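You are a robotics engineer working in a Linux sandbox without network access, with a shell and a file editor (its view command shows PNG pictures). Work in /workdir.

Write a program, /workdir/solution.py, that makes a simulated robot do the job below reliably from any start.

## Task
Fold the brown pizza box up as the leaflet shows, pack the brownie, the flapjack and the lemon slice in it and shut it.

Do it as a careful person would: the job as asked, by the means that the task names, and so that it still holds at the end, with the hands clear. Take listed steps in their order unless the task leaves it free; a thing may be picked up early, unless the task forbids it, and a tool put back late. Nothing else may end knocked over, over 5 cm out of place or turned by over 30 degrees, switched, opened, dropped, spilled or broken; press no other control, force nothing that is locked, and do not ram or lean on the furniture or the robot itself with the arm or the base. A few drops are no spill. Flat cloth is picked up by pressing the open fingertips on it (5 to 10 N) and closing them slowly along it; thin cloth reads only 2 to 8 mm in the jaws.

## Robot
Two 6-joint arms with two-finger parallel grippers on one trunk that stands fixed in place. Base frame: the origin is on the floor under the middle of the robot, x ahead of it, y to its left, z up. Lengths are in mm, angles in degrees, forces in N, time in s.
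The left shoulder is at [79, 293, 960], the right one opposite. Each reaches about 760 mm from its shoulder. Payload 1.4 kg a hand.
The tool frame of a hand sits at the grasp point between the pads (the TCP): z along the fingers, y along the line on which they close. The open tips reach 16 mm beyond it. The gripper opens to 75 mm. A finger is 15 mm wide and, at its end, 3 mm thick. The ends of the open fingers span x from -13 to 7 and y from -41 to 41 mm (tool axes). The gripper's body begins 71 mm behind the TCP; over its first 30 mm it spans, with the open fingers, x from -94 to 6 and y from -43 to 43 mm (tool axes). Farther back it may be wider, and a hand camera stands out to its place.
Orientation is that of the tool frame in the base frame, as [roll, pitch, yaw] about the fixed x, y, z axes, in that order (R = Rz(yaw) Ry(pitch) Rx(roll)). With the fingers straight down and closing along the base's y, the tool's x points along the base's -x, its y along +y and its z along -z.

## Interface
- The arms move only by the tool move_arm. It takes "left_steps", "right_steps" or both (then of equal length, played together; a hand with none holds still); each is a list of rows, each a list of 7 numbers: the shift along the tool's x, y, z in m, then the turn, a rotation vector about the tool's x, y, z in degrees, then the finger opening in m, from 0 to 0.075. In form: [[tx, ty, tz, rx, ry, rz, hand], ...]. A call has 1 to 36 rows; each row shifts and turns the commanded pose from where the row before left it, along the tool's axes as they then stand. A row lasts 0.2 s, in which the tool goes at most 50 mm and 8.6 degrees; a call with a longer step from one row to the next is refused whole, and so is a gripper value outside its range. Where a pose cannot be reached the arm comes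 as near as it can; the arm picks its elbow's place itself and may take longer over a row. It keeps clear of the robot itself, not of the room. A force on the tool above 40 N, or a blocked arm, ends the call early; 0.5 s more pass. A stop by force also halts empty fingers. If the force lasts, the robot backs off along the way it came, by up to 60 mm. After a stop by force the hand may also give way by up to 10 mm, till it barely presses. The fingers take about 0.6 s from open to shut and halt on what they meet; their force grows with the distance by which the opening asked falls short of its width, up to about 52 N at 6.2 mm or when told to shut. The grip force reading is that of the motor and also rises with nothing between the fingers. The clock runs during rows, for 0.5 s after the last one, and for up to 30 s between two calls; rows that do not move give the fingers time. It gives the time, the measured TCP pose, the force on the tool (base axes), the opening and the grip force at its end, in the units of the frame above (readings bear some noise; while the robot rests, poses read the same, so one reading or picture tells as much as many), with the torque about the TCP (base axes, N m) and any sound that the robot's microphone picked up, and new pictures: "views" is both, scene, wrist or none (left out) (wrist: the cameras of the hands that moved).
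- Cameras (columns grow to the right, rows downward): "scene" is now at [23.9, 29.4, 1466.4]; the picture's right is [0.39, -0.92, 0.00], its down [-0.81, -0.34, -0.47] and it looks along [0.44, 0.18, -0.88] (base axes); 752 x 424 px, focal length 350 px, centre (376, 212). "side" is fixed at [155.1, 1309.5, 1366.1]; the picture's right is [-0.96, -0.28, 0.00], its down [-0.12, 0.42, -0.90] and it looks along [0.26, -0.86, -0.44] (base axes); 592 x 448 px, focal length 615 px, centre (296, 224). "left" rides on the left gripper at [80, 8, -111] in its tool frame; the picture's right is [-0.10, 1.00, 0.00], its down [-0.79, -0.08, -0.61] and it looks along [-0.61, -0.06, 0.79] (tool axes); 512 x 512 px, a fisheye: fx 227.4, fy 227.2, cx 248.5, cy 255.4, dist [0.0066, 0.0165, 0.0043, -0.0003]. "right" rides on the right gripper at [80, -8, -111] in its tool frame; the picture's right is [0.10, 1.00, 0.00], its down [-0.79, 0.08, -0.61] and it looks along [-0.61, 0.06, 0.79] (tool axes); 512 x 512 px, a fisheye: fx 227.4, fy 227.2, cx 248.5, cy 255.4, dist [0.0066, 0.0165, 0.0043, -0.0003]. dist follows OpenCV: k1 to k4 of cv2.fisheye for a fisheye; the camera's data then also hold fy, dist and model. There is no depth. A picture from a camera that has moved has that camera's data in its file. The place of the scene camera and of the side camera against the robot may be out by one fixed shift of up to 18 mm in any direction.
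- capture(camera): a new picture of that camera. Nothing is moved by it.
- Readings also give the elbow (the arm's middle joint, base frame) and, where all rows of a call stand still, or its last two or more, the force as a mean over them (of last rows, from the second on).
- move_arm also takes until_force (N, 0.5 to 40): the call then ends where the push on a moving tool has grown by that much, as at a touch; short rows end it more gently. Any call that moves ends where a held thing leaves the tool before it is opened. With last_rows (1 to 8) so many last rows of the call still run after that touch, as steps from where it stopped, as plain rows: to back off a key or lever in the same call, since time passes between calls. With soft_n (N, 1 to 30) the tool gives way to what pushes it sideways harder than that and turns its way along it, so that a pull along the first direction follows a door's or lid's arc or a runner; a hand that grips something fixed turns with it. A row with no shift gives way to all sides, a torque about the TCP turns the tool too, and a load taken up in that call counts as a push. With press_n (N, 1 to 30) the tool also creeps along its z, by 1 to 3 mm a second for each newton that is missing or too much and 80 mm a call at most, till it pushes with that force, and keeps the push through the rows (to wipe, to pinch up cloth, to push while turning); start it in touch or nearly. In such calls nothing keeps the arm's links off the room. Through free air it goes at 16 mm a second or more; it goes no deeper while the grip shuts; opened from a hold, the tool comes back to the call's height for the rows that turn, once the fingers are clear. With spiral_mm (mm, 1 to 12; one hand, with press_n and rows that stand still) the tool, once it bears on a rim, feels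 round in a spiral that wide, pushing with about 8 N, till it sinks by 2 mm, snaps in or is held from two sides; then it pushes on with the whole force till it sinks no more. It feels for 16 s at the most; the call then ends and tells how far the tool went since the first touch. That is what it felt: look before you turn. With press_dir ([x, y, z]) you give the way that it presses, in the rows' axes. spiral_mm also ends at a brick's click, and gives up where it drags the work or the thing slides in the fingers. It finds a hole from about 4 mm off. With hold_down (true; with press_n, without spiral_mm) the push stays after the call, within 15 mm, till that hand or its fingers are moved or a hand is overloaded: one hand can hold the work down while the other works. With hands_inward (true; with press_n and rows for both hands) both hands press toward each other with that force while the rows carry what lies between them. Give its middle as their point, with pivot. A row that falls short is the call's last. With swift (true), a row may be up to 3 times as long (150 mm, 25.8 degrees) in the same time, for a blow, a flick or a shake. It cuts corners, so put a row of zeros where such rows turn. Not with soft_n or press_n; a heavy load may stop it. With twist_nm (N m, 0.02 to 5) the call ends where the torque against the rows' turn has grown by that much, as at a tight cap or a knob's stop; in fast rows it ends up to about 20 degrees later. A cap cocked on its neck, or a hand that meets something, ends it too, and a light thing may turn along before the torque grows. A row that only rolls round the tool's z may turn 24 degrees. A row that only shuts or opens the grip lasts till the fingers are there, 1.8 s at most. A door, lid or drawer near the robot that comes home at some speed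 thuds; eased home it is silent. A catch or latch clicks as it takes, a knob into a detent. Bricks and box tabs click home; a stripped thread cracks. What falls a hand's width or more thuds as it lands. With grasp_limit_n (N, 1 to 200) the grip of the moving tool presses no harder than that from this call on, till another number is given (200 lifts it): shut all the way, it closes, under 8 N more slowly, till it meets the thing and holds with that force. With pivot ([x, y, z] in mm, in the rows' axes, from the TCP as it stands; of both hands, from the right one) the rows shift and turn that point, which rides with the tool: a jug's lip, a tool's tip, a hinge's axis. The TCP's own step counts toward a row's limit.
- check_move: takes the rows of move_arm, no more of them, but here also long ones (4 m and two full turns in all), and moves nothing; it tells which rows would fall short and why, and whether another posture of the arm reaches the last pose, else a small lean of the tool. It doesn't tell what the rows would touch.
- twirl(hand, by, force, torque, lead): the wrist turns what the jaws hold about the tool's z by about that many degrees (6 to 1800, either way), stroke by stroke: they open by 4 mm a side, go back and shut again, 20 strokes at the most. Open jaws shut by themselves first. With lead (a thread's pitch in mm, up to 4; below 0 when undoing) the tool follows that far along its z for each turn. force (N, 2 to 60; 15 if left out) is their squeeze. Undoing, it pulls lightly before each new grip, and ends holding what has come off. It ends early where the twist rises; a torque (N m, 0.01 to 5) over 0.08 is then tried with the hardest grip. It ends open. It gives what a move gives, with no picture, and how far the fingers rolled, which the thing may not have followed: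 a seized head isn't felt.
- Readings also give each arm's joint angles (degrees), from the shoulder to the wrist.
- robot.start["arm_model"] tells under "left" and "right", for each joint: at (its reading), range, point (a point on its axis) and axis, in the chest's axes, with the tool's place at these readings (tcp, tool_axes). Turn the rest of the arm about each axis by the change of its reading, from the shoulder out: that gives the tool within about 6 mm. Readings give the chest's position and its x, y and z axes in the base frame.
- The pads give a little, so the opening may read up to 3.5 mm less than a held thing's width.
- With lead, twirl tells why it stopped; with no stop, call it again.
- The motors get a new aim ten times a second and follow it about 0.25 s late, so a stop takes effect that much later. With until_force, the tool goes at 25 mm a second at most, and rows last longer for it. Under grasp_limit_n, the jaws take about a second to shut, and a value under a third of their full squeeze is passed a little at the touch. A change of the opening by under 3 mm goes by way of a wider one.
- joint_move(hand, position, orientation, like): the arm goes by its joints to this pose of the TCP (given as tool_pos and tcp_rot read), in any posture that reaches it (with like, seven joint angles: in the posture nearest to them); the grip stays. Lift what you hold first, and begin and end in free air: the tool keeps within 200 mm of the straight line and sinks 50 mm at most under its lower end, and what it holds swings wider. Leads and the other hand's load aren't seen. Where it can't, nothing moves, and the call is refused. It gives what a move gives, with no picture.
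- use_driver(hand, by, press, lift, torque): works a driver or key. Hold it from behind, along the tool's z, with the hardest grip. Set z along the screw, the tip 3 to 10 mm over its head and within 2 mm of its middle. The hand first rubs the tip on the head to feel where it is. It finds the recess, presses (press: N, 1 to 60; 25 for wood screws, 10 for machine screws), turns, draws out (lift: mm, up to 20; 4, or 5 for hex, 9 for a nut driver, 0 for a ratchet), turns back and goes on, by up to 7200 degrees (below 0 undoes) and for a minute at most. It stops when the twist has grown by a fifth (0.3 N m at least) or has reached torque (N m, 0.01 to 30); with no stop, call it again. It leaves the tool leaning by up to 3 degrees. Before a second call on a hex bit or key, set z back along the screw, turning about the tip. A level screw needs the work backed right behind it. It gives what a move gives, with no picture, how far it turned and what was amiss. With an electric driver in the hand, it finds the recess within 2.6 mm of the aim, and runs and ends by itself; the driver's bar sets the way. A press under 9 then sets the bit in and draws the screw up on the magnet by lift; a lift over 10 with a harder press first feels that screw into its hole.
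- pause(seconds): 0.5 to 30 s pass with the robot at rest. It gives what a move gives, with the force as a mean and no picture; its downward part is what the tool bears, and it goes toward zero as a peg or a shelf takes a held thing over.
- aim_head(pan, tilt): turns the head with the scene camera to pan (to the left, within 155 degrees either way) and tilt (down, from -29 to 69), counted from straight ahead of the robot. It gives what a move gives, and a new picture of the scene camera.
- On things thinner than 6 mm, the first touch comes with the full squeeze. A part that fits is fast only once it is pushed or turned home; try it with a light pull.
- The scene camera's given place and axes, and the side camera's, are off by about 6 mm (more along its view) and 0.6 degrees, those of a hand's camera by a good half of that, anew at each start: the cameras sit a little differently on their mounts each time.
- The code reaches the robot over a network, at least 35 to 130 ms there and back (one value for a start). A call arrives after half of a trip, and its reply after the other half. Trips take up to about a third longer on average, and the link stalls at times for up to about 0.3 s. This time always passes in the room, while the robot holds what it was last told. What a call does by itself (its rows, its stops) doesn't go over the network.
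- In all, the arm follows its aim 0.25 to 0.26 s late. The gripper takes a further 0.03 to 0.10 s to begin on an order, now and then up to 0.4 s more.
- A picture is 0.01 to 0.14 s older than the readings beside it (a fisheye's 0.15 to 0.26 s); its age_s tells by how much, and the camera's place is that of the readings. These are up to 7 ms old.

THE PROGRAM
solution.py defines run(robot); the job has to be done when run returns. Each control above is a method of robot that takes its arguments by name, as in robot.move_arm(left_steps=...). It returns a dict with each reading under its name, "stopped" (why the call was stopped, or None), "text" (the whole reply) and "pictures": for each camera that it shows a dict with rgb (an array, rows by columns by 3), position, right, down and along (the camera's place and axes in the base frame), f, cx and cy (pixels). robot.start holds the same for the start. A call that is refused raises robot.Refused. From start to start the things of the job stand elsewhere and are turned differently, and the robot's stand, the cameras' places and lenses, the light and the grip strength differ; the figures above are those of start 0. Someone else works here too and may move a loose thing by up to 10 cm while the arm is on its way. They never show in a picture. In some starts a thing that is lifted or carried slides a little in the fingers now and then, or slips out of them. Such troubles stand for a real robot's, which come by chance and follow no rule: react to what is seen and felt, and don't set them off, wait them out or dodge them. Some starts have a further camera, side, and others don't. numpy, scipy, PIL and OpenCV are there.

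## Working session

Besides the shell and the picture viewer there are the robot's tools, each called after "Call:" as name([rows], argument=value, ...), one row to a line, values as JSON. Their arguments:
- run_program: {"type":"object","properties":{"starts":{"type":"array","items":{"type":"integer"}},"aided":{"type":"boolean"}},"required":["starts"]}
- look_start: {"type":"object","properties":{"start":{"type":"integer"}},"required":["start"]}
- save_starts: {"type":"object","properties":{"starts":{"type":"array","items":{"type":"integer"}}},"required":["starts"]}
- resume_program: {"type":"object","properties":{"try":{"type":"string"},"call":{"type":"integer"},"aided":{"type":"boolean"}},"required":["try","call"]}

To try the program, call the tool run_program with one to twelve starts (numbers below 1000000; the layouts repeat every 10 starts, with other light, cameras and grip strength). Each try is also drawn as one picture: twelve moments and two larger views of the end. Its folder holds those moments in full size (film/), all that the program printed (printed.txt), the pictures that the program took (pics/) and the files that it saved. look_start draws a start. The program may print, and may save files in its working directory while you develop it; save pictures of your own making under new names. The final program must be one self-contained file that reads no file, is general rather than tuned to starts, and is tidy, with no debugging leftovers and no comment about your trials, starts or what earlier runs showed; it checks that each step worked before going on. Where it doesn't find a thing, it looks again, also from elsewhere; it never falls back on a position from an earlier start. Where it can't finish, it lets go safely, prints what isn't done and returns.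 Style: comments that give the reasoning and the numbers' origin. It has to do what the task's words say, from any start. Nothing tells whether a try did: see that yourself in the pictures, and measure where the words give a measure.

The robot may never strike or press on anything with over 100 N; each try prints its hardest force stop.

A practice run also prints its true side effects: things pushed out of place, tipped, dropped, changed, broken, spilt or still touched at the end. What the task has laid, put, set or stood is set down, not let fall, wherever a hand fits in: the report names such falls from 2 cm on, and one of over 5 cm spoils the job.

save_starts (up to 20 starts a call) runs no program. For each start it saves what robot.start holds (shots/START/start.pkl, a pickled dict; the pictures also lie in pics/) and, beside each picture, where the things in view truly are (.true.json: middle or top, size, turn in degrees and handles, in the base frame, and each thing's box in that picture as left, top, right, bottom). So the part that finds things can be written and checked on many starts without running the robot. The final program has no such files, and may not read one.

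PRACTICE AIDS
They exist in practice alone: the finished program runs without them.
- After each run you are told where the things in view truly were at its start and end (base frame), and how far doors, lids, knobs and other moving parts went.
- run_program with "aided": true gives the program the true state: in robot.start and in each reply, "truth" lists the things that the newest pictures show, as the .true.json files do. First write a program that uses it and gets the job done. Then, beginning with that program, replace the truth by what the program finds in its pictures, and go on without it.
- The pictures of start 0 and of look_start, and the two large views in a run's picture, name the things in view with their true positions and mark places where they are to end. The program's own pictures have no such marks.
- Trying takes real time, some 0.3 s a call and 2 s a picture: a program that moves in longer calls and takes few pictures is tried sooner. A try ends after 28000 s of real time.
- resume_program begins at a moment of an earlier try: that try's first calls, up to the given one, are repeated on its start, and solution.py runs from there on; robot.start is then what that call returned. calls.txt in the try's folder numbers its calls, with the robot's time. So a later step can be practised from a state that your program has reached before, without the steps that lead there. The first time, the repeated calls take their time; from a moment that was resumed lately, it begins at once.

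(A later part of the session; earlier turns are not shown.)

Call:
run_program(starts=[30,31,32,33,34,35,36,37,38,39], aided=true)

```text
start 30: the program ran to its end; ended at 1075 s after 491 calls; force stops 0; side effects: none; picture: runs/072_start30/film.png
truly, at the start (base frame, mm): brown pizza box middle [458.0, 228.0, 741.0], turned -4.0 degrees; brownie middle [405.0, -169.0, 750.0], turned -7.0 degrees; brown pizza box inside top [458.0, 230.0, 743.0], turned -4.0 degrees; flapjack middle [408.0, -67.0, 750.0], turned -80.0 degrees; lemon slice middle [685.0, -143.0, 750.0], turned 64.0 degrees; brown pizza box left front ear middle [332.0, 114.0, 741.0], turned to -0.0 degrees (shut 90.0, open 0.0); brown pizza box left side middle [340.0, 236.0, 741.0], turned to 0.0 degrees (shut 90.0, open 0.0); brown pizza box front wall middle [450.0, 105.0, 741.0], turned to -0.0 degrees (shut 90.0, open 0.0); brown pizza box wall top middle [448.0, 75.0, 741.0], turned to -0.0 degrees (shut 90.0, open 0.0); brown pizza box inner wall middle [446.0, 46.0, 741.0], turned to -0.0 degrees (shut 90.0, open 0.0); brown pizza box left back ear middle [349.0, 358.0, 741.0], turned to 0.0 degrees (shut 90.0, open 0.0); brown pizza box back wall middle [466.0, 351.0, 741.0], turned to -0.0 degrees (shut 90.0, open 0.0); brown pizza box right front ear middle [567.0, 98.0, 741.0], turned to -0.0 degrees (shut 90.0, open 0.0); brown pizza box right side middle [576.0, 220.0, 741.0], turned to 0.0 degrees (shut 90.0, open 0.0); brown pizza box left lid wing middle [367.0, 480.0, 741.0], turned to 0.0 degrees (shut 90.0, open 0.0); brown pizza box right back ear middle [584.0, 342.0, 741.0], turned to 0.0 degrees (shut 90.0, open 0.0)
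truly, at the end (base frame, mm): brown pizza box middle [423.0, 84.0, 741.0], turned 5.0 degrees; brownie middle [406.0, 142.0, 753.0], turned 3.0 degrees; brown pizza box inside top [423.0, 86.0, 743.0], turned 5.0 degrees; flapjack middle [423.0, 34.0, 753.0], turned -173.0 degrees; lemon slice middle [405.0, 83.0, 753.0], turned 5.0 degrees; brown pizza box left back ear middle [353.0, 172.0, 768.0], turned to 89.6 degrees (shut 90.0, open 0.0); brown pizza box back wall middle [414.0, 180.0, 768.0], turned to 89.7 degrees (shut 90.0, open 0.0); brown pizza box right back ear middle [477.0, 183.0, 768.0], turned to 89.6 degrees (shut 90.0, open 0.0); brown pizza box lid middle [422.0, 89.0, 791.0], turned to 92.4 degrees (shut 90.0, open 0.0); brown pizza box left lid wing middle [336.0, 79.0, 770.0], turned to 89.8 degrees (shut 90.0, open 0.0); brown pizza box left side middle [332.0, 76.0, 768.0], turned to 89.5 degrees (shut 90.0, open 0.0); brown pizza box right lid wing middle [510.0, 94.0, 770.0], turned to 89.5 degrees (shut 90.0, open 0.0); brown pizza box right side middle [514.0, 92.0, 768.0], turned to 89.5 degrees (shut 90.0, open 0.0); brown pizza box wall top middle [431.0, -9.0, 795.0], turned to 82.3 degrees (shut 90.0, open 0.0); brown pizza box left front ear middle [369.0, -14.0, 768.0], turned to 89.6 degrees (shut 90.0, open 0.0); brown pizza box lid flap middle [430.0, -2.0, 766.0], turned to 87.8 degrees (shut 90.0, open 0.0)
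truly, parts that move: brown pizza box left front ear turns from 90 (shut) to 0 (open) degrees: -0 at the start, -25.4 to 144.3 on the way, 89.6 at the end; brown pizza box left side turns from 90 (shut) to 0 (open) degrees: 0 at the start, 0 to 145.4 on the way, 89.5 at the end; brown pizza box front wall turns from 90 (shut) to 0 (open) degrees: -0 at the start, -0.1 to 90.5 on the way, 89.5 at the end; brown pizza box wall top turns from 90 (shut) to 0 (open) degrees: -0 at the start, -0.2 to 97.3 on the way, 82.3 at the end; brown pizza box inner wall turns from 90 (shut) to 0 (open) degrees: -0 at the start, -0 to 105.9 on the way, 96.9 at the end; brown pizza box left back ear turns from 90 (shut) to 0 (open) degrees: 0 at the start, -25.4 to 154.2 on the way, 89.6 at the end; brown pizza box back wall turns from 90 (shut) to 0 (open) degrees: -0 at the start, -1.4 to 90.5 on the way, 89.7 at the end; brown pizza box right front ear turns from 90 (shut) to 0 (open) degrees: -0 at the start, -25.5 to 153.2 on the way, 89.6 at the end

start 31: the program ran to its end; ended at 1006 s after 458 calls; force stops 0; side effects: none; picture: runs/072_start31/film.png
truly, at the start (base frame, mm): brown pizza box middle [496.0, 136.0, 741.0], turned 2.0 degrees; brownie middle [418.0, -224.0, 750.0], turned 92.0 degrees; brown pizza box inside top [496.0, 137.0, 743.0], turned 2.0 degrees; flapjack middle [545.0, -190.0, 750.0], turned 36.0 degrees; lemon slice middle [711.0, -198.0, 750.0], turned 18.0 degrees; brown pizza box left front ear middle [381.0, 10.0, 741.0], turned to -0.0 degrees (shut 90.0, open 0.0); brown pizza box left side middle [378.0, 132.0, 741.0], turned to 0.0 degrees (shut 90.0, open 0.0); brown pizza box inner wall middle [501.0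, -47.0, 741.0], turned to -0.0 degrees (shut 90.0, open 0.0); brown pizza box left back ear middle [374.0, 255.0, 741.0], turned to 0.0 degrees (shut 90.0, open 0.0); brown pizza box wall top middle [500.0, -17.0, 741.0], turned to -0.0 degrees (shut 90.0, open 0.0); brown pizza box front wall middle [499.0, 13.0, 741.0], turned to -0.0 degrees (shut 90.0, open 0.0); brown pizza box back wall middle [492.0, 259.0, 741.0], turned to -0.0 degrees (shut 90.0, open 0.0); brown pizza box left lid wing middle [381.0, 377.0, 741.0], turned to 0.0 degrees (shut 90.0, open 0.0); brown pizza box right front ear middle [617.0, 17.0, 741.0], turned to -0.0 degrees (shut 90.0, open 0.0); brown pizza box right side middle [614.0, 139.0, 741.0], turned to 0.0 degrees (shut 90.0, open 0.0)
truly, at the end (base frame, mm): brown pizza box middle [447.0, 84.0, 741.0], turned 6.0 degrees; brownie middle [434.0, 145.0, 753.0], turned 3.0 degrees; brown pizza box inside top [447.0, 86.0, 743.0], turned 6.0 degrees; flapjack middle [442.0, 33.0, 753.0], turned 8.0 degrees; lemon slice middle [430.0, 87.0, 753.0], turned 8.0 degrees; brown pizza box left back ear middle [375.0, 171.0, 768.0], turned to 89.6 degrees (shut 90.0, open 0.0); brown pizza box back wall middle [437.0, 181.0, 768.0], turned to 89.8 degrees (shut 90.0, open 0.0); brown pizza box right back ear middle [499.0, 184.0, 768.0], turned to 89.6 degrees (shut 90.0, open 0.0); brown pizza box lid middle [446.0, 89.0, 791.0], turned to 92.2 degrees (shut 90.0, open 0.0); brown pizza box left lid wing middle [360.0, 78.0, 770.0], turned to 89.4 degrees (shut 90.0, open 0.0); brown pizza box left side middle [356.0, 75.0, 768.0], turned to 89.5 degrees (shut 90.0, open 0.0); brown pizza box right lid wing middle [534.0, 96.0,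 770.0], turned to 89.2 degrees (shut 90.0, open 0.0); brown pizza box right side middle [538.0, 94.0, 768.0], turned to 89.5 degrees (shut 90.0, open 0.0); brown pizza box wall top middle [457.0, -9.0, 795.0], turned to 81.6 degrees (shut 90.0, open 0.0); brown pizza box left front ear middle [395.0, -15.0, 768.0], turned to 89.6 degrees (shut 90.0, open 0.0); brown pizza box lid flap middle [456.0, -1.0, 766.0], turned to 88.0 degrees (shut 90.0, open 0.0)
truly, parts that move: brown pizza box left front ear turns from 90 (shut) to 0 (open) degrees: -0 at the start, -16.7 to 149.9 on the way, 89.6 at the end; brown pizza box left side turns from 90 (shut) to 0 (open) degrees: 0 at the start, 0 to 142.2 on the way, 89.5 at the end; brown pizza box inner wall turns from 90 (shut) to 0 (open) degrees: -0 at the start, -0 to 109.2 on the way, 97.6 at the end; brown pizza box left back ear turns from 90 (shut) to 0 (open) degrees: 0 at the start, -16.6 to 151.9 on the way, 89.6 at the end; brown pizza box wall top turns from 90 (shut) to 0 (open) degrees: -0 at the start, -0.3 to 98.2 on the way, 81.6 at the end; brown pizza box front wall turns from 90 (shut) to 0 (open) degrees: -0 at the start, -0.1 to 90.6 on the way, 89.5 at the end; brown pizza box back wall turns from 90 (shut) to 0 (open) degrees: -0 at the start, -0.6 to 90.5 on the way, 89.8 at the end; brown pizza box left lid wing turns from 90 (shut) to 0 (open) degrees: 0 at the start, -0.6 to 153.8 on the way, 89.4 at the end

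start 32: the program ran to its end; ended at 931 s after 441 calls; force stops 0; side effects: none; picture: runs/072_start32/film.png
truly, at the start (base frame, mm): brown pizza box middle [497.0, 46.0, 741.0], turned 17.0 degrees; brownie middle [374.0, -317.0, 750.0], turned 42.0 degrees; brown pizza box inside top [497.0, 48.0, 743.0], turned 17.0 degrees; flapjack middle [518.0, -269.0, 750.0], turned 28.0 degrees; lemon slice middle [666.0, -298.0, 750.0], turned 90.0 degrees; brown pizza box left back ear middle [349.0, 129.0, 741.0], turned to 0.0 degrees (shut 90.0, open 0.0); brown pizza box left side middle [384.0, 12.0, 741.0], turned to 0.0 degrees (shut 90.0, open 0.0); brown pizza box left front ear middle [420.0, -105.0, 741.0], turned to -0.0 degrees (shut 90.0, open 0.0); brown pizza box left lid wing middle [324.0, 249.0, 741.0], turned to 0.0 degrees (shut 90.0, open 0.0); brown pizza box back wall middle [462.0, 164.0, 741.0], turned to -0.0 degrees (shut 90.0, open 0.0); brown pizza box lid middle [428.0, 277.0, 741.0], turned to 0.0 degrees (shut 90.0, open 0.0); brown pizza box front wall middle [533.0, -72.0, 741.0], turned to -0.0 degrees (shut 90.0, open 0.0); brown pizza box wall top middle [541.0, -101.0, 741.0], turned to -0.0 degrees (shut 90.0, open 0.0); brown pizza box inner wall middle [550.0, -129.0, 741.0], turned to -0.0 degrees (shut 90.0, open 0.0); brown pizza box right back ear middle [575.0, 197.0, 741.0], turned to 0.0 degrees (shut 90.0, open 0.0); brown pizza box right side middle [611.0, 80.0, 741.0], turned to 0.0 degrees (shut 90.0, open 0.0)
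truly, at the end (base frame, mm): brown pizza box middle [426.0, 81.0, 741.0], turned 4.0 degrees; brownie middle [426.0, 34.0, 753.0], turned 6.0 degrees; brown pizza box inside top [426.0, 83.0, 743.0], turned 4.0 degrees; flapjack middle [415.0, 142.0, 753.0], turned 2.0 degrees; lemon slice middle [413.0, 86.0, 753.0], turned 4.0 degrees; brown pizza box left back ear middle [357.0, 170.0, 768.0], turned to 89.5 degrees (shut 90.0, open 0.0); brown pizza box back wall middle [419.0, 178.0, 768.0], turned to 89.0 degrees (shut 90.0, open 0.0); brown pizza box right back ear middle [481.0, 179.0, 768.0], turned to 89.5 degrees (shut 90.0, open 0.0); brown pizza box lid middle [426.0, 87.0, 791.0], turned to 93.1 degrees (shut 90.0, open 0.0); brown pizza box left lid wing middle [339.0, 78.0, 770.0], turned to 89.4 degrees (shut 90.0, open 0.0); brown pizza box left side middle [335.0, 74.0, 768.0], turned to 89.5 degrees (shut 90.0, open 0.0); brown pizza box right lid wing middle [513.0, 91.0, 770.0], turned to 89.3 degrees (shut 90.0, open 0.0); brown pizza box right side middle [518.0, 88.0, 768.0], turned to 89.5 degrees (shut 90.0, open 0.0); brown pizza box wall top middle [433.0, -12.0, 795.0], turned to 81.3 degrees (shut 90.0, open 0.0); brown pizza box left front ear middle [371.0, -17.0, 768.0], turned to 89.6 degrees (shut 90.0, open 0.0); brown pizza box lid flap middle [433.0, -4.0, 766.0], turned to 87.0 degrees (shut 90.0, open 0.0)
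truly, parts that move: brown pizza box left back ear turns from 90 (shut) to 0 (open) degrees: 0 at the start, -23.7 to 155.3 on the way, 89.5 at the end; brown pizza box left side turns from 90 (shut) to 0 (open) degrees: 0 at the start, 0 to 144.8 on the way, 89.5 at the end; brown pizza box left front ear turns from 90 (shut) to 0 (open) degrees: -0 at the start, -23.8 to 145.1 on the way, 89.6 at the end; brown pizza box left lid wing turns from 90 (shut) to 0 (open) degrees: 0 at the start, -0.1 to 151.5 on the way, 89.4 at the end; brown pizza box back wall turns from 90 (shut) to 0 (open) degrees: -0 at the start, -1.2 to 90.5 on the way, 89 at the end; brown pizza box lid turns from 90 (shut) to 0 (open) degrees: 0 at the start, -1.3 to 93.1 on the way, 93.1 at the end; brown pizza box front wall turns from 90 (shut) to 0 (open) degrees: -0 at the start, -0.1 to 90.3 on the way, 89.5 at the end; brown pizza box wall top turns from 90 (shut) to 0 (open) degrees: -0 at the start, -0.2 to 97.2 on the way, 81.3 at the end

start 33: the program ran to its end; ended at 875 s after 376 calls; force stops 0; side effects: none; picture: runs/072_start33/film.png
truly, at the start (base frame, mm): brown pizza box middle [457.0, 71.0, 741.0], turned 22.0 degrees; brownie middle [300.0, -272.0, 750.0], turned 165.0 degrees; brown pizza box inside top [456.0, 73.0, 743.0], turned 22.0 degrees; flapjack middle [467.0, -188.0, 750.0], turned -166.0 degrees; lemon slice middle [460.0, -303.0, 750.0], turned -168.0 degrees; brown pizza box left side middle [348.0, 26.0, 741.0], turned to 0.0 degrees (shut 90.0, open 0.0); brown pizza box left back ear middle [301.0, 140.0, 741.0], turned to 0.0 degrees (shut 90.0, open 0.0); brown pizza box left front ear middle [394.0, -87.0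, 741.0], turned to -0.0 degrees (shut 90.0, open 0.0); brown pizza box back wall middle [410.0, 185.0, 741.0], turned to -0.0 degrees (shut 90.0, open 0.0); brown pizza box left lid wing middle [264.0, 257.0, 741.0], turned to 0.0 degrees (shut 90.0, open 0.0); brown pizza box front wall middle [504.0, -43.0, 741.0], turned to -0.0 degrees (shut 90.0, open 0.0); brown pizza box wall top middle [515.0, -70.0, 741.0], turned to -0.0 degrees (shut 90.0, open 0.0); brown pizza box inner wall middle [526.0, -98.0, 741.0], turned to -0.0 degrees (shut 90.0, open 0.0); brown pizza box lid middle [365.0, 294.0, 741.0], turned to 0.0 degrees (shut 90.0, open 0.0); brown pizza box right side middle [566.0, 116.0, 741.0], turned to 0.0 degrees (shut 90.0, open 0.0); brown pizza box right back ear middle [520.0, 230.0, 741.0], turned to 0.0 degrees (shut 90.0, open 0.0)
truly, at the end (base frame, mm): brown pizza box middle [437.0, 2.0, 741.0], turned 21.0 degrees; brownie middle [300.0, -272.0, 750.0], turned 165.0 degrees; brown pizza box inside top [437.0, 4.0, 743.0], turned 21.0 degrees; flapjack middle [405.0, 64.0, 753.0], turned -162.0 degrees; lemon slice middle [441.0, -53.0, 753.0], turned -157.0 degrees; brown pizza box lid flap middle [344.0, 251.0, 917.0], turned to 68.8 degrees (shut 90.0, open 0.0); brown pizza box lid middle [364.0, 196.0, 834.0], turned to 7.9 degrees (shut 90.0, open 0.0); brown pizza box right lid wing middle [450.0, 216.0, 852.0], turned to 89.6 degrees (shut 90.0, open 0.0); brown pizza box left lid wing middle [287.0, 154.0, 852.0], turned to 89.4 degrees (shut 90.0, open 0.0); brown pizza box back wall middle [396.0, 113.0, 757.0], turned to 35.1 degrees (shut 90.0, open 0.0); brown pizza box right back ear middle [463.0, 113.0, 769.0],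 turned to 86.6 degrees (shut 90.0, open 0.0); brown pizza box left front ear middle [412.0, -107.0, 769.0], turned to 89.6 degrees (shut 90.0, open 0.0); brown pizza box left back ear middle [346.0, 67.0, 769.0], turned to 89.9 degrees (shut 90.0, open 0.0); brown pizza box wall top middle [470.0, -85.0, 795.0], turned to 83.1 degrees (shut 90.0, open 0.0)
truly, parts that move: brown pizza box left side turns from 90 (shut) to 0 (open) degrees: 0 at the start, 0 to 144.3 on the way, 88.9 at the end; brown pizza box left back ear turns from 90 (shut) to 0 (open) degrees: 0 at the start, -22.2 to 160.2 on the way, 89.9 at the end; brown pizza box left front ear turns from 90 (shut) to 0 (open) degrees: -0 at the start, -22.3 to 148 on the way, 89.6 at the end; brown pizza box back wall turns from 90 (shut) to 0 (open) degrees: -0 at the start, -0.6 to 37.8 on the way, 35.1 at the end; brown pizza box left lid wing turns from 90 (shut) to 0 (open) degrees: 0 at the start, -0.6 to 151.7 on the way, 89.4 at the end; brown pizza box front wall turns from 90 (shut) to 0 (open) degrees: -0 at the start, -0.6 to 90 on the way, 89.5 at the end; brown pizza box wall top turns from 90 (shut) to 0 (open) degrees: -0 at the start, -0.5 to 96.7 on the way, 83.1 at the end; brown pizza box inner wall turns from 90 (shut) to 0 (open) degrees: -0 at the start, -0 to 108.8 on the way, 96 at the end
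packing the lemon slice: the lemon slice is not where it was; trying again
packing the lemon slice: the lemon slice is not where it was; trying again
packing the lemon slice: the lemon slice is not where it was; trying again
packing the lemon slice: the lemon slice is not where it was; trying again
packing the lemon slice: the lemon slice is not where it was; trying again

start 34: the program ran to its end; ended at 1038 s after 489 calls; force stops 0; side effects: none; picture: runs/072_start34/film.png
truly, at the start (base frame, mm): brown pizza box middle [389.0, 133.0, 741.0], turned -11.0 degrees; brownie middle [327.0, -164.0, 750.0], turned 137.0 degrees; brown pizza box inside top [389.0, 135.0, 743.0], turned -11.0 degrees; flapjack middle [475.0, -177.0, 750.0], turned 128.0 degrees; lemon slice middle [594.0, -144.0, 750.0], turned 126.0 degrees; brown pizza box inner wall middle [353.0, -46.0, 741.0], turned to -0.0 degrees (shut 90.0, open 0.0); brown pizza box left side middle [273.0, 156.0, 741.0], turned to 0.0 degrees (shut 90.0, open 0.0); brown pizza box back wall middle [412.0, 254.0, 741.0], turned to -0.0 degrees (shut 90.0, open 0.0); brown pizza box wall top middle [359.0, -17.0, 741.0], turned to -0.0 degrees (shut 90.0, open 0.0); brown pizza box left back ear middle [296.0, 276.0, 741.0], turned to 0.0 degrees (shut 90.0, open 0.0); brown pizza box front wall middle [365.0, 12.0, 741.0], turned to -0.0 degrees (shut 90.0, open 0.0); brown pizza box right side middle [505.0, 110.0, 741.0], turned to 0.0 degrees (shut 90.0, open 0.0); brown pizza box left front ear middle [249.0, 35.0, 741.0], turned to -0.0 degrees (shut 90.0, open 0.0); brown pizza box right back ear middle [528.0, 231.0, 741.0], turned to 0.0 degrees (shut 90.0, open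 0.0); brown pizza box right front ear middle [481.0, -10.0, 741.0], turned to -0.0 degrees (shut 90.0, open 0.0); brown pizza box lid middle [435.0, 370.0, 741.0], turned to 0.0 degrees (shut 90.0, open 0.0)
truly, at the end (base frame, mm): brown pizza box middle [422.0, 76.0, 741.0], turned 4.0 degrees; brownie middle [413.0, 136.0, 753.0], turned -180.0 degrees; brown pizza box inside top [422.0, 78.0, 743.0], turned 4.0 degrees; flapjack middle [422.0, 25.0, 753.0], turned -174.0 degrees; lemon slice middle [405.0, 75.0, 753.0], turned -175.0 degrees; brown pizza box left back ear middle [354.0, 165.0, 768.0], turned to 89.6 degrees (shut 90.0, open 0.0); brown pizza box back wall middle [416.0, 173.0, 768.0], turned to 89.7 degrees (shut 90.0, open 0.0); brown pizza box right back ear middle [478.0, 173.0, 768.0], turned to 89.6 degrees (shut 90.0, open 0.0); brown pizza box lid middle [422.0, 81.0, 791.0], turned to 92.4 degrees (shut 90.0, open 0.0); brown pizza box left lid wing middle [335.0, 73.0, 770.0], turned to 88.7 degrees (shut 90.0, open 0.0); brown pizza box left side middle [331.0, 70.0, 768.0], turned to 89.5 degrees (shut 90.0, open 0.0); brown pizza box right lid wing middle [509.0, 84.0, 770.0], turned to 89.3 degrees (shut 90.0, open 0.0); brown pizza box right side middle [514.0, 82.0, 768.0], turned to 89.5 degrees (shut 90.0, open 0.0); brown pizza box wall top middle [428.0, -17.0, 795.0], turned to 81.1 degrees (shut 90.0, open 0.0); brown pizza box left front ear middle [366.0, -21.0, 768.0], turned to 89.6 degrees (shut 90.0, open 0.0); brown pizza box lid flap middle [428.0, -10.0, 766.0], turned to 87.8 degrees (shut 90.0, open 0.0)
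truly, parts that move: brown pizza box inner wall turns from 90 (shut) to 0 (open) degrees: -0 at the start, -0.2 to 107.7 on the way, 98 at the end; brown pizza box left side turns from 90 (shut) to 0 (open) degrees: 0 at the start, 0 to 144.5 on the way, 89.5 at the end; brown pizza box back wall turns from 90 (shut) to 0 (open) degrees: -0 at the start, -1.1 to 90.5 on the way, 89.7 at the end; brown pizza box wall top turns from 90 (shut) to 0 (open) degrees: -0 at the start, -0.2 to 97.4 on the way, 81.1 at the end; brown pizza box left back ear turns from 90 (shut) to 0 (open) degrees: 0 at the start, -22.8 to 151.5 on the way, 89.6 at the end; brown pizza box front wall turns from 90 (shut) to 0 (open) degrees: -0 at the start, -0 to 90 on the way, 89.5 at the end; brown pizza box right side turns from 90 (shut) to 0 (open) degrees: 0 at the start, 0 to 142.8 on the way, 89.5 at the end; brown pizza box left front ear turns from 90 (shut) to 0 (open) degrees: -0 at the start, -22.8 to 145.5 on the way, 89.6 at the end

start 35: the program ran to its end; ended at 634 s after 264 calls; force stops 0; side effects: none; picture: runs/072_start35/film.png
truly, at the start (base frame, mm): brown pizza box middle [479.0, 292.0, 741.0], turned 21.0 degrees; brownie middle [408.0, -150.0, 750.0], turned -4.0 degrees; brown pizza box inside top [479.0, 294.0, 743.0], turned 21.0 degrees; flapjack middle [396.0, -24.0, 750.0], turned -55.0 degrees; lemon slice middle [528.0, -44.0, 750.0], turned 160.0 degrees; brown pizza box left side middle [369.0, 250.0, 741.0], turned to 0.0 degrees (shut 90.0, open 0.0); brown pizza box left back ear middle [325.0, 365.0, 741.0], turned to 0.0 degrees (shut 90.0, open 0.0); brown pizza box left front ear middle [413.0, 136.0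, 741.0], turned to -0.0 degrees (shut 90.0, open 0.0); brown pizza box back wall middle [435.0, 407.0, 741.0], turned to -0.0 degrees (shut 90.0, open 0.0); brown pizza box left lid wing middle [291.0, 482.0, 741.0], turned to 0.0 degrees (shut 90.0, open 0.0); brown pizza box front wall middle [523.0, 177.0, 741.0], turned to -0.0 degrees (shut 90.0, open 0.0); brown pizza box wall top middle [534.0, 149.0, 741.0], turned to -0.0 degrees (shut 90.0, open 0.0); brown pizza box inner wall middle [544.0, 122.0, 741.0], turned to -0.0 degrees (shut 90.0, open 0.0); brown pizza box lid middle [393.0, 518.0, 741.0], turned to 0.0 degrees (shut 90.0, open 0.0); brown pizza box right side middle [590.0, 334.0, 741.0], turned to 0.0 degrees (shut 90.0, open 0.0); brown pizza box right back ear middle [546.0, 449.0, 741.0], turned to 0.0 degrees (shut 90.0, open 0.0)
truly, at the end (base frame, mm): brown pizza box middle [425.0, 108.0, 741.0], turned 4.0 degrees; brownie middle [408.0, -150.0, 750.0], turned -4.0 degrees; brown pizza box inside top [424.0, 110.0, 743.0], turned 4.0 degrees; flapjack middle [359.0, -222.0, 750.0], turned 179.0 degrees; lemon slice middle [530.0, -166.0, 750.0], turned 148.0 degrees; brown pizza box left lid wing middle [299.0, 344.0, 742.0], turned to 0.1 degrees (shut 90.0, open 0.0); brown pizza box lid flap middle [399.0, 462.0, 741.0], turned to 0.0 degrees (shut 90.0, open 0.0); brown pizza box lid middle [407.0, 349.0, 741.0], turned to -0.0 degrees (shut 90.0, open 0.0); brown pizza box left back ear middle [353.0, 196.0, 771.0], turned to 91.3 degrees (shut 90.0, open 0.0); brown pizza box back wall middle [415.0, 231.0, 741.0], turned to 0.0 degrees (shut 90.0, open 0.0); brown pizza box right lid wing middle [514.0, 360.0, 742.0], turned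 to 0.1 degrees (shut 90.0, open 0.0); brown pizza box right back ear middle [482.0, 208.0, 770.0], turned to 86.3 degrees (shut 90.0, open 0.0); brown pizza box left side middle [331.0, 101.0, 768.0], turned to 84.4 degrees (shut 90.0, open 0.0); brown pizza box right side middle [518.0, 115.0, 768.0], turned to 85.1 degrees (shut 90.0, open 0.0)
truly, parts that move: brown pizza box left side turns from 90 (shut) to 0 (open) degrees: 0 at the start, 0 to 141.5 on the way, 84.4 at the end; brown pizza box left back ear turns from 90 (shut) to 0 (open) degrees: 0 at the start, -14.1 to 153.9 on the way, 91.3 at the end; brown pizza box left front ear turns from 90 (shut) to 0 (open) degrees: -0 at the start, -14.1 to -0 on the way, -1 at the end; brown pizza box back wall turns from 90 (shut) to 0 (open) degrees: -0 at the start, -0.3 to 0.2 on the way, 0 at the end; brown pizza box left lid wing turns from 90 (shut) to 0 (open) degrees: 0 at the start, 0 to 0.2 on the way, 0.1 at the end; brown pizza box front wall turns from 90 (shut) to 0 (open) degrees: -0 at the start, -0.1 to 0.1 on the way, -0 at the end; brown pizza box wall top turns from 90 (shut) to 0 (open) degrees: -0 at the start, -0.2 to 0.5 on the way, 0 at the end; brown pizza box inner wall turns from 90 (shut) to 0 (open) degrees: -0 at the start, -0 to 0.6 on the way, 0.1 at the end

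start 36: the program ran to its end; ended at 727 s after 304 calls; force stops 0; side effects: bake box front is still touched; bake box inner is still touched; picture: runs/072_start36/film.png
truly, at the start (base frame, mm): brown pizza box middle [492.0, 44.0, 741.0], turned 18.0 degrees; brownie middle [371.0, -211.0, 750.0], turned 83.0 degrees; brown pizza box inside top [492.0, 46.0, 743.0], turned 18.0 degrees; flapjack middle [484.0, -273.0, 750.0], turned -77.0 degrees; lemon slice middle [611.0, -240.0, 750.0], turned 16.0 degrees; brown pizza box left back ear middle [342.0, 124.0, 741.0], turned to 0.0 degrees (shut 90.0, open 0.0); brown pizza box left side middle [380.0, 7.0, 741.0], turned to 0.0 degrees (shut 90.0, open 0.0); brown pizza box left lid wing middle [314.0, 243.0, 741.0], turned to 0.0 degrees (shut 90.0, open 0.0); brown pizza box back wall middle [454.0, 161.0, 741.0], turned to -0.0 degrees (shut 90.0, open 0.0); brown pizza box left front ear middle [418.0, -109.0, 741.0], turned to -0.0 degrees (shut 90.0, open 0.0); brown pizza box lid middle [417.0, 273.0, 741.0], turned to 0.0 degrees (shut 90.0, open 0.0); brown pizza box front wall middle [531.0, -73.0, 741.0], turned to -0.0 degrees (shut 90.0, open 0.0); brown pizza box wall top middle [540.0, -102.0, 741.0], turned to -0.0 degrees (shut 90.0, open 0.0); brown pizza box right back ear middle [567.0, 197.0, 741.0], turned to 0.0 degrees (shut 90.0, open 0.0); brown pizza box inner wall middle [549.0, -130.0, 741.0], turned to -0.0 degrees (shut 90.0, open 0.0); brown pizza box right side middle [605.0, 81.0, 741.0], turned to 0.0 degrees (shut 90.0, open 0.0)
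truly, at the end (base frame, mm): brown pizza box middle [436.0, 98.0, 741.0], turned 8.0 degrees; brownie middle [371.0, -211.0, 750.0], turned 83.0 degrees; brown pizza box inside top [435.0, 100.0, 743.0], turned 8.0 degrees; flapjack middle [484.0, -273.0, 750.0], turned -77.0 degrees; lemon slice middle [611.0, -240.0, 750.0], turned 16.0 degrees; brown pizza box inner wall middle [448.0, 9.0, 769.0], turned to 97.3 degrees (shut 90.0, open 0.0); brown pizza box front wall middle [449.0, 3.0, 768.0], turned to 90.0 degrees (shut 90.0, open 0.0); brown pizza box wall top middle [449.0, 6.0, 795.0], turned to 83.3 degrees (shut 90.0, open 0.0); brown pizza box left front ear middle [387.0, -3.0, 769.0], turned to 89.6 degrees (shut 90.0, open 0.0); brown pizza box right front ear middle [511.0, 15.0, 769.0], turned to 89.6 degrees (shut 90.0, open 0.0); brown pizza box left side middle [344.0, 85.0, 768.0], turned to 89.0 degrees (shut 90.0, open 0.0); brown pizza box right side middle [527.0, 111.0, 768.0], turned to 89.0 degrees (shut 90.0, open 0.0); brown pizza box left back ear middle [360.0, 182.0, 769.0], turned to 89.8 degrees (shut 90.0, open 0.0); brown pizza box right back ear middle [484.0, 202.0, 769.0], turned to 85.6 degrees (shut 90.0, open 0.0); brown pizza box back wall middle [418.0, 220.0, 743.0], turned to 3.5 degrees (shut 90.0, open 0.0); brown pizza box lid flap middle [388.0, 434.0, 822.0], turned to 1.3 degrees (shut 90.0, open 0.0)
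truly, parts that move: brown pizza box left back ear turns from 90 (shut) to 0 (open) degrees: 0 at the start, -14.6 to 153.8 on the way, 89.8 at the end; brown pizza box left side turns from 90 (shut) to 0 (open) degrees: 0 at the start, 0 to 141.7 on the way, 89 at the end; brown pizza box left lid wing turns from 90 (shut) to 0 (open) degrees: 0 at the start, 0 to 0.3 on the way, 0.3 at the end; brown pizza box back wall turns from 90 (shut) to 0 (open) degrees: -0 at the start, -1.3 to 4.1 on the way, 3.5 at the end; brown pizza box left front ear turns from 90 (shut) to 0 (open) degrees: -0 at the start, -14.7 to 152.6 on the way, 89.6 at the end; brown pizza box lid turns from 90 (shut) to 0 (open) degrees: 0 at the start, -1.5 to 18.7 on the way, 18.7 at the end; brown pizza box front wall turns from 90 (shut) to 0 (open) degrees: -0 at the start, -0.1 to 90.6 on the way, 90 at the end; brown pizza box wall top turns from 90 (shut) to 0 (open) degrees: -0 at the start, -0.2 to 98.4 on the way, 83.3 at the end

start 37: the program ran to its end; ended at 1095 s after 509 calls; force stops 0; side effects: none; picture: runs/072_start37/film.png
truly, at the start (base frame, mm): brown pizza box middle [445.0, 280.0, 741.0], turned 12.0 degrees; brownie middle [331.0, -145.0, 750.0], turned -84.0 degrees; brown pizza box inside top [444.0, 282.0, 743.0], turned 12.0 degrees; flapjack middle [580.0, -146.0, 750.0], turned -82.0 degrees; lemon slice middle [432.0, -47.0, 750.0], turned 159.0 degrees; brown pizza box left front ear middle [355.0, 135.0, 741.0], turned to -0.0 degrees (shut 90.0, open 0.0); brown pizza box left side middle [329.0, 255.0, 741.0], turned to 0.0 degrees (shut 90.0, open 0.0); brown pizza box front wall middle [470.0, 159.0, 741.0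], turned to -0.0 degrees (shut 90.0, open 0.0); brown pizza box wall top middle [477.0, 130.0, 741.0], turned to -0.0 degrees (shut 90.0, open 0.0); brown pizza box inner wall middle [483.0, 101.0, 741.0], turned to -0.0 degrees (shut 90.0, open 0.0); brown pizza box left back ear middle [304.0, 375.0, 741.0], turned to 0.0 degrees (shut 90.0, open 0.0); brown pizza box back wall middle [419.0, 400.0, 741.0], turned to -0.0 degrees (shut 90.0, open 0.0); brown pizza box right front ear middle [586.0, 185.0, 741.0], turned to -0.0 degrees (shut 90.0, open 0.0); brown pizza box right side middle [560.0, 305.0, 741.0], turned to 0.0 degrees (shut 90.0, open 0.0); brown pizza box left lid wing middle [288.0, 497.0, 741.0], turned to 0.0 degrees (shut 90.0, open 0.0); brown pizza box right back ear middle [534.0, 424.0, 741.0], turned to 0.0 degrees (shut 90.0, open 0.0)
truly, at the end (base frame, mm): brown pizza box middle [417.0, 83.0, 741.0], turned 5.0 degrees; brownie middle [406.0, 34.0, 753.0], turned -174.0 degrees; brown pizza box inside top [417.0, 85.0, 743.0], turned 5.0 degrees; flapjack middle [405.0, 88.0, 753.0], turned -177.0 degrees; lemon slice middle [399.0, 144.0, 753.0], turned -179.0 degrees; brown pizza box left back ear middle [347.0, 171.0, 768.0], turned to 89.6 degrees (shut 90.0, open 0.0); brown pizza box back wall middle [409.0, 180.0, 768.0], turned to 89.4 degrees (shut 90.0, open 0.0); brown pizza box right back ear middle [471.0, 181.0, 768.0], turned to 89.6 degrees (shut 90.0, open 0.0); brown pizza box lid middle [416.0, 89.0, 791.0], turned to 92.7 degrees (shut 90.0, open 0.0); brown pizza box left lid wing middle [329.0, 79.0, 770.0], turned to 89.0 degrees (shut 90.0, open 0.0); brown pizza box left side middle [325.0, 76.0, 768.0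], turned to 89.5 degrees (shut 90.0, open 0.0); brown pizza box right lid wing middle [503.0, 93.0, 770.0], turned to 89.9 degrees (shut 90.0, open 0.0); brown pizza box right side middle [508.0, 91.0, 768.0], turned to 89.5 degrees (shut 90.0, open 0.0); brown pizza box wall top middle [424.0, -10.0, 795.0], turned to 82.9 degrees (shut 90.0, open 0.0); brown pizza box left front ear middle [362.0, -15.0, 768.0], turned to 89.6 degrees (shut 90.0, open 0.0); brown pizza box lid flap middle [424.0, -2.0, 766.0], turned to 87.5 degrees (shut 90.0, open 0.0)
truly, parts that move: brown pizza box left front ear turns from 90 (shut) to 0 (open) degrees: -0 at the start, -24.6 to 147 on the way, 89.6 at the end; brown pizza box left side turns from 90 (shut) to 0 (open) degrees: 0 at the start, 0 to 145.1 on the way, 89.5 at the end; brown pizza box front wall turns from 90 (shut) to 0 (open) degrees: -0 at the start, -0.1 to 90.5 on the way, 89.5 at the end; brown pizza box wall top turns from 90 (shut) to 0 (open) degrees: -0 at the start, -0.2 to 97.2 on the way, 82.9 at the end; brown pizza box inner wall turns from 90 (shut) to 0 (open) degrees: -0 at the start, -0 to 109.6 on the way, 96.3 at the end; brown pizza box left back ear turns from 90 (shut) to 0 (open) degrees: 0 at the start, -24.6 to 153.5 on the way, 89.6 at the end; brown pizza box back wall turns from 90 (shut) to 0 (open) degrees: -0 at the start, -0.6 to 90.5 on the way, 89.4 at the end; brown pizza box right front ear turns from 90 (shut) to 0 (open) degrees: -0 at the start, -22.2 to 151.3 on the way, 89.6 at the end
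moving the lemon slice aside: a move was cut short: stopped in row 8 (right hand): the held thing left the tool; the commanded pose is now the measured one

start 38: the program ran to its end; ended at 1018 s after 490 calls; force stops 0; side effects: none; picture: runs/072_start38/film.png
truly, at the start (base frame, mm): brown pizza box middle [457.0, 251.0, 741.0], turned -16.0 degrees; brownie middle [398.0, -256.0, 750.0], turned -160.0 degrees; brown pizza box inside top [458.0, 253.0, 743.0], turned -16.0 degrees; flapjack middle [479.0, -40.0, 750.0], turned 124.0 degrees; lemon slice middle [634.0, -75.0, 750.0], turned -105.0 degrees; brown pizza box left side middle [344.0, 285.0, 741.0], turned to 0.0 degrees (shut 90.0, open 0.0); brown pizza box left front ear middle [309.0, 167.0, 741.0], turned to -0.0 degrees (shut 90.0, open 0.0); brown pizza box left back ear middle [379.0, 402.0, 741.0], turned to 0.0 degrees (shut 90.0, open 0.0); brown pizza box front wall middle [422.0, 133.0, 741.0], turned to -0.0 degrees (shut 90.0, open 0.0); brown pizza box back wall middle [492.0, 369.0, 741.0], turned to -0.0 degrees (shut 90.0, open 0.0); brown pizza box wall top middle [414.0, 104.0, 741.0], turned to -0.0 degrees (shut 90.0, open 0.0); brown pizza box inner wall middle [405.0, 76.0, 741.0], turned to -0.0 degrees (shut 90.0, open 0.0); brown pizza box right side middle [570.0, 218.0, 741.0], turned to 0.0 degrees (shut 90.0, open 0.0); brown pizza box right front ear middle [535.0, 100.0, 741.0], turned to -0.0 degrees (shut 90.0, open 0.0); brown pizza box right back ear middle [605.0, 335.0, 741.0], turned to 0.0 degrees (shut 90.0, open 0.0); brown pizza box left lid wing middle [423.0, 517.0, 741.0], turned to 0.0 degrees (shut 90.0, open 0.0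)
truly, at the end (base frame, mm): brown pizza box middle [408.0, 80.0, 741.0], turned 4.0 degrees; brownie middle [398.0, 141.0, 753.0], turned 179.0 degrees; brown pizza box inside top [408.0, 82.0, 743.0], turned 4.0 degrees; flapjack middle [393.0, 28.0, 753.0], turned -173.0 degrees; lemon slice middle [394.0, 85.0, 753.0], turned -175.0 degrees; brown pizza box left back ear middle [339.0, 169.0, 768.0], turned to 89.5 degrees (shut 90.0, open 0.0); brown pizza box back wall middle [401.0, 177.0, 768.0], turned to 88.8 degrees (shut 90.0, open 0.0); brown pizza box right back ear middle [463.0, 178.0, 768.0], turned to 89.5 degrees (shut 90.0, open 0.0); brown pizza box lid middle [408.0, 87.0, 791.0], turned to 93.3 degrees (shut 90.0, open 0.0); brown pizza box left lid wing middle [321.0, 77.0, 770.0], turned to 88.8 degrees (shut 90.0, open 0.0); brown pizza box left side middle [317.0, 74.0, 768.0], turned to 89.5 degrees (shut 90.0, open 0.0); brown pizza box right lid wing middle [495.0, 90.0, 770.0], turned to 89.8 degrees (shut 90.0, open 0.0); brown pizza box right side middle [500.0, 87.0, 768.0], turned to 89.5 degrees (shut 90.0, open 0.0); brown pizza box wall top middle [415.0, -13.0, 795.0], turned to 83.6 degrees (shut 90.0, open 0.0); brown pizza box left front ear middle [353.0, -17.0, 768.0], turned to 89.6 degrees (shut 90.0, open 0.0); brown pizza box lid flap middle [415.0, -5.0, 766.0], turned to 86.7 degrees (shut 90.0, open 0.0)
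truly, parts that move: brown pizza box left side turns from 90 (shut) to 0 (open) degrees: 0 at the start, 0 to 143.8 on the way, 89.5 at the end; brown pizza box left front ear turns from 90 (shut) to 0 (open) degrees: -0 at the start, -21 to 140.7 on the way, 89.6 at the end; brown pizza box left back ear turns from 90 (shut) to 0 (open) degrees: 0 at the start, -21 to 155 on the way, 89.5 at the end; brown pizza box front wall turns from 90 (shut) to 0 (open) degrees: -0 at the start, -0.1 to 90.7 on the way, 89.5 at the end; brown pizza box back wall turns from 90 (shut) to 0 (open) degrees: -0 at the start, -1.3 to 90.5 on the way, 88.8 at the end; brown pizza box wall top turns from 90 (shut) to 0 (open) degrees: -0 at the start, -0.2 to 98.1 on the way, 83.6 at the end; brown pizza box inner wall turns from 90 (shut) to 0 (open) degrees: -0 at the start, -0 to 107.4 on the way, 95.6 at the end; brown pizza box right side turns from 90 (shut) to 0 (open) degrees: 0 at the start, 0 to 141.7 on the way, 89.5 at the end

start 39: the program ran to its end; ended at 1070 s after 507 calls; force stops 0; side effects: none; picture: runs/072_start39/film.png
truly, at the start (base frame, mm): brown pizza box middle [522.0, 115.0, 741.0], turned 9.0 degrees; brownie middle [409.0, -139.0, 750.0], turned -82.0 degrees; brown pizza box inside top [521.0, 116.0, 743.0], turned 9.0 degrees; flapjack middle [564.0, -153.0, 750.0], turned -129.0 degrees; lemon slice middle [704.0, -135.0, 750.0], turned -87.0 degrees; brown pizza box left side middle [405.0, 96.0, 741.0], turned to 0.0 degrees (shut 90.0, open 0.0); brown pizza box left back ear middle [386.0, 217.0, 741.0], turned to 0.0 degrees (shut 90.0, open 0.0); brown pizza box left front ear middle [425.0, -25.0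, 741.0], turned to -0.0 degrees (shut 90.0, open 0.0); brown pizza box left lid wing middle [376.0, 339.0, 741.0], turned to 0.0 degrees (shut 90.0, open 0.0); brown pizza box back wall middle [502.0, 236.0, 741.0], turned to -0.0 degrees (shut 90.0, open 0.0); brown pizza box inner wall middle [551.0, -65.0, 741.0], turned to -0.0 degrees (shut 90.0, open 0.0); brown pizza box wall top middle [546.0, -36.0, 741.0], turned to -0.0 degrees (shut 90.0, open 0.0); brown pizza box front wall middle [542.0, -7.0, 741.0], turned to -0.0 degrees (shut 90.0, open 0.0); brown pizza box lid middle [483.0, 353.0, 741.0], turned to 0.0 degrees (shut 90.0, open 0.0); brown pizza box right side middle [638.0, 134.0, 741.0], turned to 0.0 degrees (shut 90.0, open 0.0); brown pizza box right back ear middle [619.0, 255.0, 741.0], turned to 0.0 degrees (shut 90.0, open 0.0)
truly, at the end (base frame, mm): brown pizza box middle [432.0, 85.0, 741.0], turned 4.0 degrees; brownie middle [412.0, 144.0, 753.0], turned 2.0 degrees; brown pizza box inside top [432.0, 86.0, 743.0], turned 4.0 degrees; flapjack middle [425.0, 30.0, 753.0], turned -174.0 degrees; lemon slice middle [419.0, 86.0, 753.0], turned -176.0 degrees; brown pizza box left back ear middle [363.0, 173.0, 768.0], turned to 89.6 degrees (shut 90.0, open 0.0); brown pizza box back wall middle [425.0, 181.0, 768.0], turned to 89.1 degrees (shut 90.0, open 0.0); brown pizza box right back ear middle [487.0, 182.0, 768.0], turned to 89.6 degrees (shut 90.0, open 0.0); brown pizza box lid middle [431.0, 90.0, 791.0], turned to 92.9 degrees (shut 90.0, open 0.0); brown pizza box left lid wing middle [345.0, 81.0, 770.0], turned to 89.4 degrees (shut 90.0, open 0.0); brown pizza box left side middle [340.0, 78.0, 768.0], turned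 to 89.5 degrees (shut 90.0, open 0.0); brown pizza box right lid wing middle [518.0, 94.0, 770.0], turned to 89.8 degrees (shut 90.0, open 0.0); brown pizza box right side middle [523.0, 91.0, 768.0], turned to 89.5 degrees (shut 90.0, open 0.0); brown pizza box wall top middle [438.0, -9.0, 795.0], turned to 81.2 degrees (shut 90.0, open 0.0); brown pizza box left front ear middle [376.0, -13.0, 768.0], turned to 89.6 degrees (shut 90.0, open 0.0); brown pizza box lid flap middle [438.0, -1.0, 766.0], turned to 87.2 degrees (shut 90.0, open 0.0)
truly, parts that move: brown pizza box left side turns from 90 (shut) to 0 (open) degrees: 0 at the start, 0 to 141.2 on the way, 89.5 at the end; brown pizza box left back ear turns from 90 (shut) to 0 (open) degrees: 0 at the start, -13.5 to 158.7 on the way, 89.6 at the end; brown pizza box left front ear turns from 90 (shut) to 0 (open) degrees: -0 at the start, -13.6 to 147.7 on the way, 89.6 at the end; brown pizza box left lid wing turns from 90 (shut) to 0 (open) degrees: 0 at the start, -1.1 to 153.2 on the way, 89.4 at the end; brown pizza box back wall turns from 90 (shut) to 0 (open) degrees: -0 at the start, -2.2 to 90.5 on the way, 89.1 at the end; brown pizza box inner wall turns from 90 (shut) to 0 (open) degrees: -0 at the start, -0 to 107.8 on the way, 98 at the end; brown pizza box wall top turns from 90 (shut) to 0 (open) degrees: -0 at the start, -0.2 to 97.4 on the way, 81.2 at the end; brown pizza box front wall turns from 90 (shut) to 0 (open) degrees: -0 at the start, -0.1 to 90.2 on the way, 89.5 at the end
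packing the brownie: a move was cut short: stopped in row 8 (right hand): the held thing left the tool; the commanded pose is now the measured one; trying again
```

Call:
resume_program(try="071_start28", call=398, aided=true)

```text
start 28: the program ran to its end; ended at 873 s after 3 calls; force stops 0; side effects: bake box front is still touched; bake box inner is still touched; bake box left dust is still touched; picture: runs/073_start28/film.png
truly, at the start (base frame, mm): brown pizza box middle [457.0, 251.0, 741.0], turned -16.0 degrees; brownie middle [398.0, -256.0, 750.0], turned -160.0 degrees; brown pizza box inside top [457.0, 253.0, 743.0], turned -16.0 degrees; flapjack middle [479.0, -40.0, 750.0], turned 124.0 degrees; lemon slice middle [634.0, -75.0, 750.0], turned -105.0 degrees; brown pizza box left front ear middle [309.0, 167.0, 741.0], turned to -0.0 degrees (shut 90.0, open 0.0); brown pizza box left side middle [344.0, 285.0, 741.0], turned to 0.0 degrees (shut 90.0, open 0.0); brown pizza box front wall middle [422.0, 133.0, 741.0], turned to -0.0 degrees (shut 90.0, open 0.0); brown pizza box wall top middle [414.0, 105.0, 741.0], turned to -0.0 degrees (shut 90.0, open 0.0); brown pizza box inner wall middle [405.0, 76.0, 741.0], turned to -0.0 degrees (shut 90.0, open 0.0); brown pizza box left back ear middle [379.0, 402.0, 741.0], turned to 0.0 degrees (shut 90.0, open 0.0); brown pizza box back wall middle [492.0, 370.0, 741.0], turned to -0.0 degrees (shut 90.0, open 0.0); brown pizza box right front ear middle [535.0, 100.0, 741.0], turned to -0.0 degrees (shut 90.0, open 0.0); brown pizza box right side middle [570.0, 218.0, 741.0], turned to 0.0 degrees (shut 90.0, open 0.0); brown pizza box right back ear middle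 [605.0, 335.0, 741.0], turned to 0.0 degrees (shut 90.0, open 0.0); brown pizza box left lid wing middle [423.0, 517.0, 741.0], turned to 0.0 degrees (shut 90.0, open 0.0)
truly, at the end (base frame, mm): brown pizza box middle [339.0, 99.0, 800.0], turned 80.0 degrees; brownie middle [398.0, -256.0, 750.0], turned -160.0 degrees; brown pizza box inside top [337.0, 99.0, 800.0], turned 80.0 degrees; flapjack middle [353.0, -179.0, 750.0], turned -1.0 degrees; lemon slice middle [634.0, -75.0, 750.0], turned -105.0 degrees; brown pizza box front wall middle [421.0, 64.0, 846.0], turned to 90.5 degrees (shut 90.0, open 0.0); brown pizza box inner wall middle [414.0, 64.0, 847.0], turned to 119.6 degrees (shut 90.0, open 0.0); brown pizza box wall top middle [409.0, 55.0, 870.0], turned to 59.9 degrees (shut 90.0, open 0.0); brown pizza box left front ear middle [408.0, 8.0, 819.0], turned to 89.9 degrees (shut 90.0, open 0.0); brown pizza box right front ear middle [427.0, 121.0, 872.0], turned to 89.9 degrees (shut 90.0, open 0.0); brown pizza box left side middle [317.0, 7.0, 784.0], turned to 88.2 degrees (shut 90.0, open 0.0); brown pizza box right side middle [345.0, 172.0, 861.0], turned to 88.3 degrees (shut 90.0, open 0.0); brown pizza box left back ear middle [237.0, 57.0, 776.0], turned to 96.1 degrees (shut 90.0, open 0.0); brown pizza box right back ear middle [251.0, 171.0, 827.0], turned to 86.1 degrees (shut 90.0, open 0.0); brown pizza box back wall middle [225.0, 133.0, 768.0], turned to -5.5 degrees (shut 90.0, open 0.0); brown pizza box right lid wing middle [135.0, 269.0, 769.0], turned to -1.4 degrees (shut 90.0, open 0.0)
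truly, parts that move: brown pizza box left front ear turns from 90 (shut) to 0 (open) degrees: -0 at the start, -19.8 to 156.1 on the way, 89.9 at the end; brown pizza box left side turns from 90 (shut) to 0 (open) degrees: 0 at the start, 0 to 143.4 on the way, 88.2 at the end; brown pizza box front wall turns from 90 (shut) to 0 (open) degrees: -0 at the start, -0.1 to 90.6 on the way, 90.5 at the end; brown pizza box wall top turns from 90 (shut) to 0 (open) degrees: -0 at the start, -0.2 to 97.6 on the way, 59.9 at the end; brown pizza box inner wall turns from 90 (shut) to 0 (open) degrees: -0 at the start, -0 to 120 on the way, 119.6 at the end; brown pizza box left back ear turns from 90 (shut) to 0 (open) degrees: 0 at the start, -19.8 to 164.8 on the way, 96.1 at the end; brown pizza box back wall turns from 90 (shut) to 0 (open) degrees: -0 at the start, -5.5 to 0.2 on the way, -5.5 at the end; brown pizza box right front ear turns from 90 (shut) to 0 (open) degrees: -0 at the start, -19.4 to 153.4 on the way, 89.9 at the end
time_s: 872.5
left_tool_pos: [256.8, 426.8, 973.1]
left_tcp_rot: [178.1, 2.7, -148.2]
left_contact_force: [0.1, -0.4, 0.3]
left_torque: [0.01, -0.02, 0.05]
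left_finger_gap: 70.8
left_grasp_force: 0.0
left_joint angles: [-31.5, -1.1, 0.0, 106.9, 71.6, 91.9, 0.3]
left_elbow: [72.8, 310.1, 1224.2]
right_tool_pos: [417.0, 38.9, 830.4]
right_tcp_rot: [-168.6, 11.8, -102.6]
right_contact_force: [2.4, 3.4, 0.4]
right_torque: [0.25, 0.12, -0.67]
right_finger_gap: 10.2
right_grasp_force: 47.9
right_joint angles: [47.4, 48.9, 0.0, 69.5, 45.9, 94.1, -29.4]
right_elbow: [208.7, -135.6, 1131.4]
right joints allow a turn about the tool's z of: [150.0, -80.0]
chest position: [-0.0, 0.1, 960.1]
chest axes: [[1.0, 0.0, 0.0], [0.0, 1.0, 0.0], [0.0, 0.0, 1.0]]
head pan, tilt: [8.1, 58.1]
stops so far: 1
stopped in row 2 (right hand): the arm was blocked; the commanded pose is now the measured one
```

```bash
cd /workdir; cat > sum <<'E'
#!/bin/bash
cd /workdir; for d in runs/$1_*; do echo "${d#runs/} $(grep MARK $d/log.txt|tail -1 | cut -c9-)"; grep -E '^!!|Failed |Failed:|Error' $d/log.txt | grep -v 'raise Failed' | cut -c1-${2:-150} | uniq -c; done
E
chmod +x sum; ./sum 072
```

```text
072_start30 K10 call 491 t 1074.4
072_start31 K10 call 458 t 1005.4
072_start32 K10 call 441 t 930.5
072_start33 M call 300 t 714.8
      5 !! packing the lemon slice the lemon slice is not where it was
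      1 <run_path>.Failed: packing the lemon slice did not work
072_start34 K10 call 489 t 1038.3
072_start35 K4 call 171 t 372.5
      1 <run_path>.Failed: folding the ears in did not work
072_start36 K6 call 257 t 588.7
      1 <run_path>.Failed: raising the back wall did not work
072_start37 K10 call 509 t 1094.7
      1 !! a move was cut short: stopped in row 8 (right hand): the held thing left the tool; the commanded pose is now the measured one
072_start38 K10 call 490 t 1018.0
072_start39 K10 call 507 t 1070.0
      1 !! packing the brownie a move was cut short: stopped in row 8 (right hand): the held thing left the tool; the commanded pose is now the measured one
```

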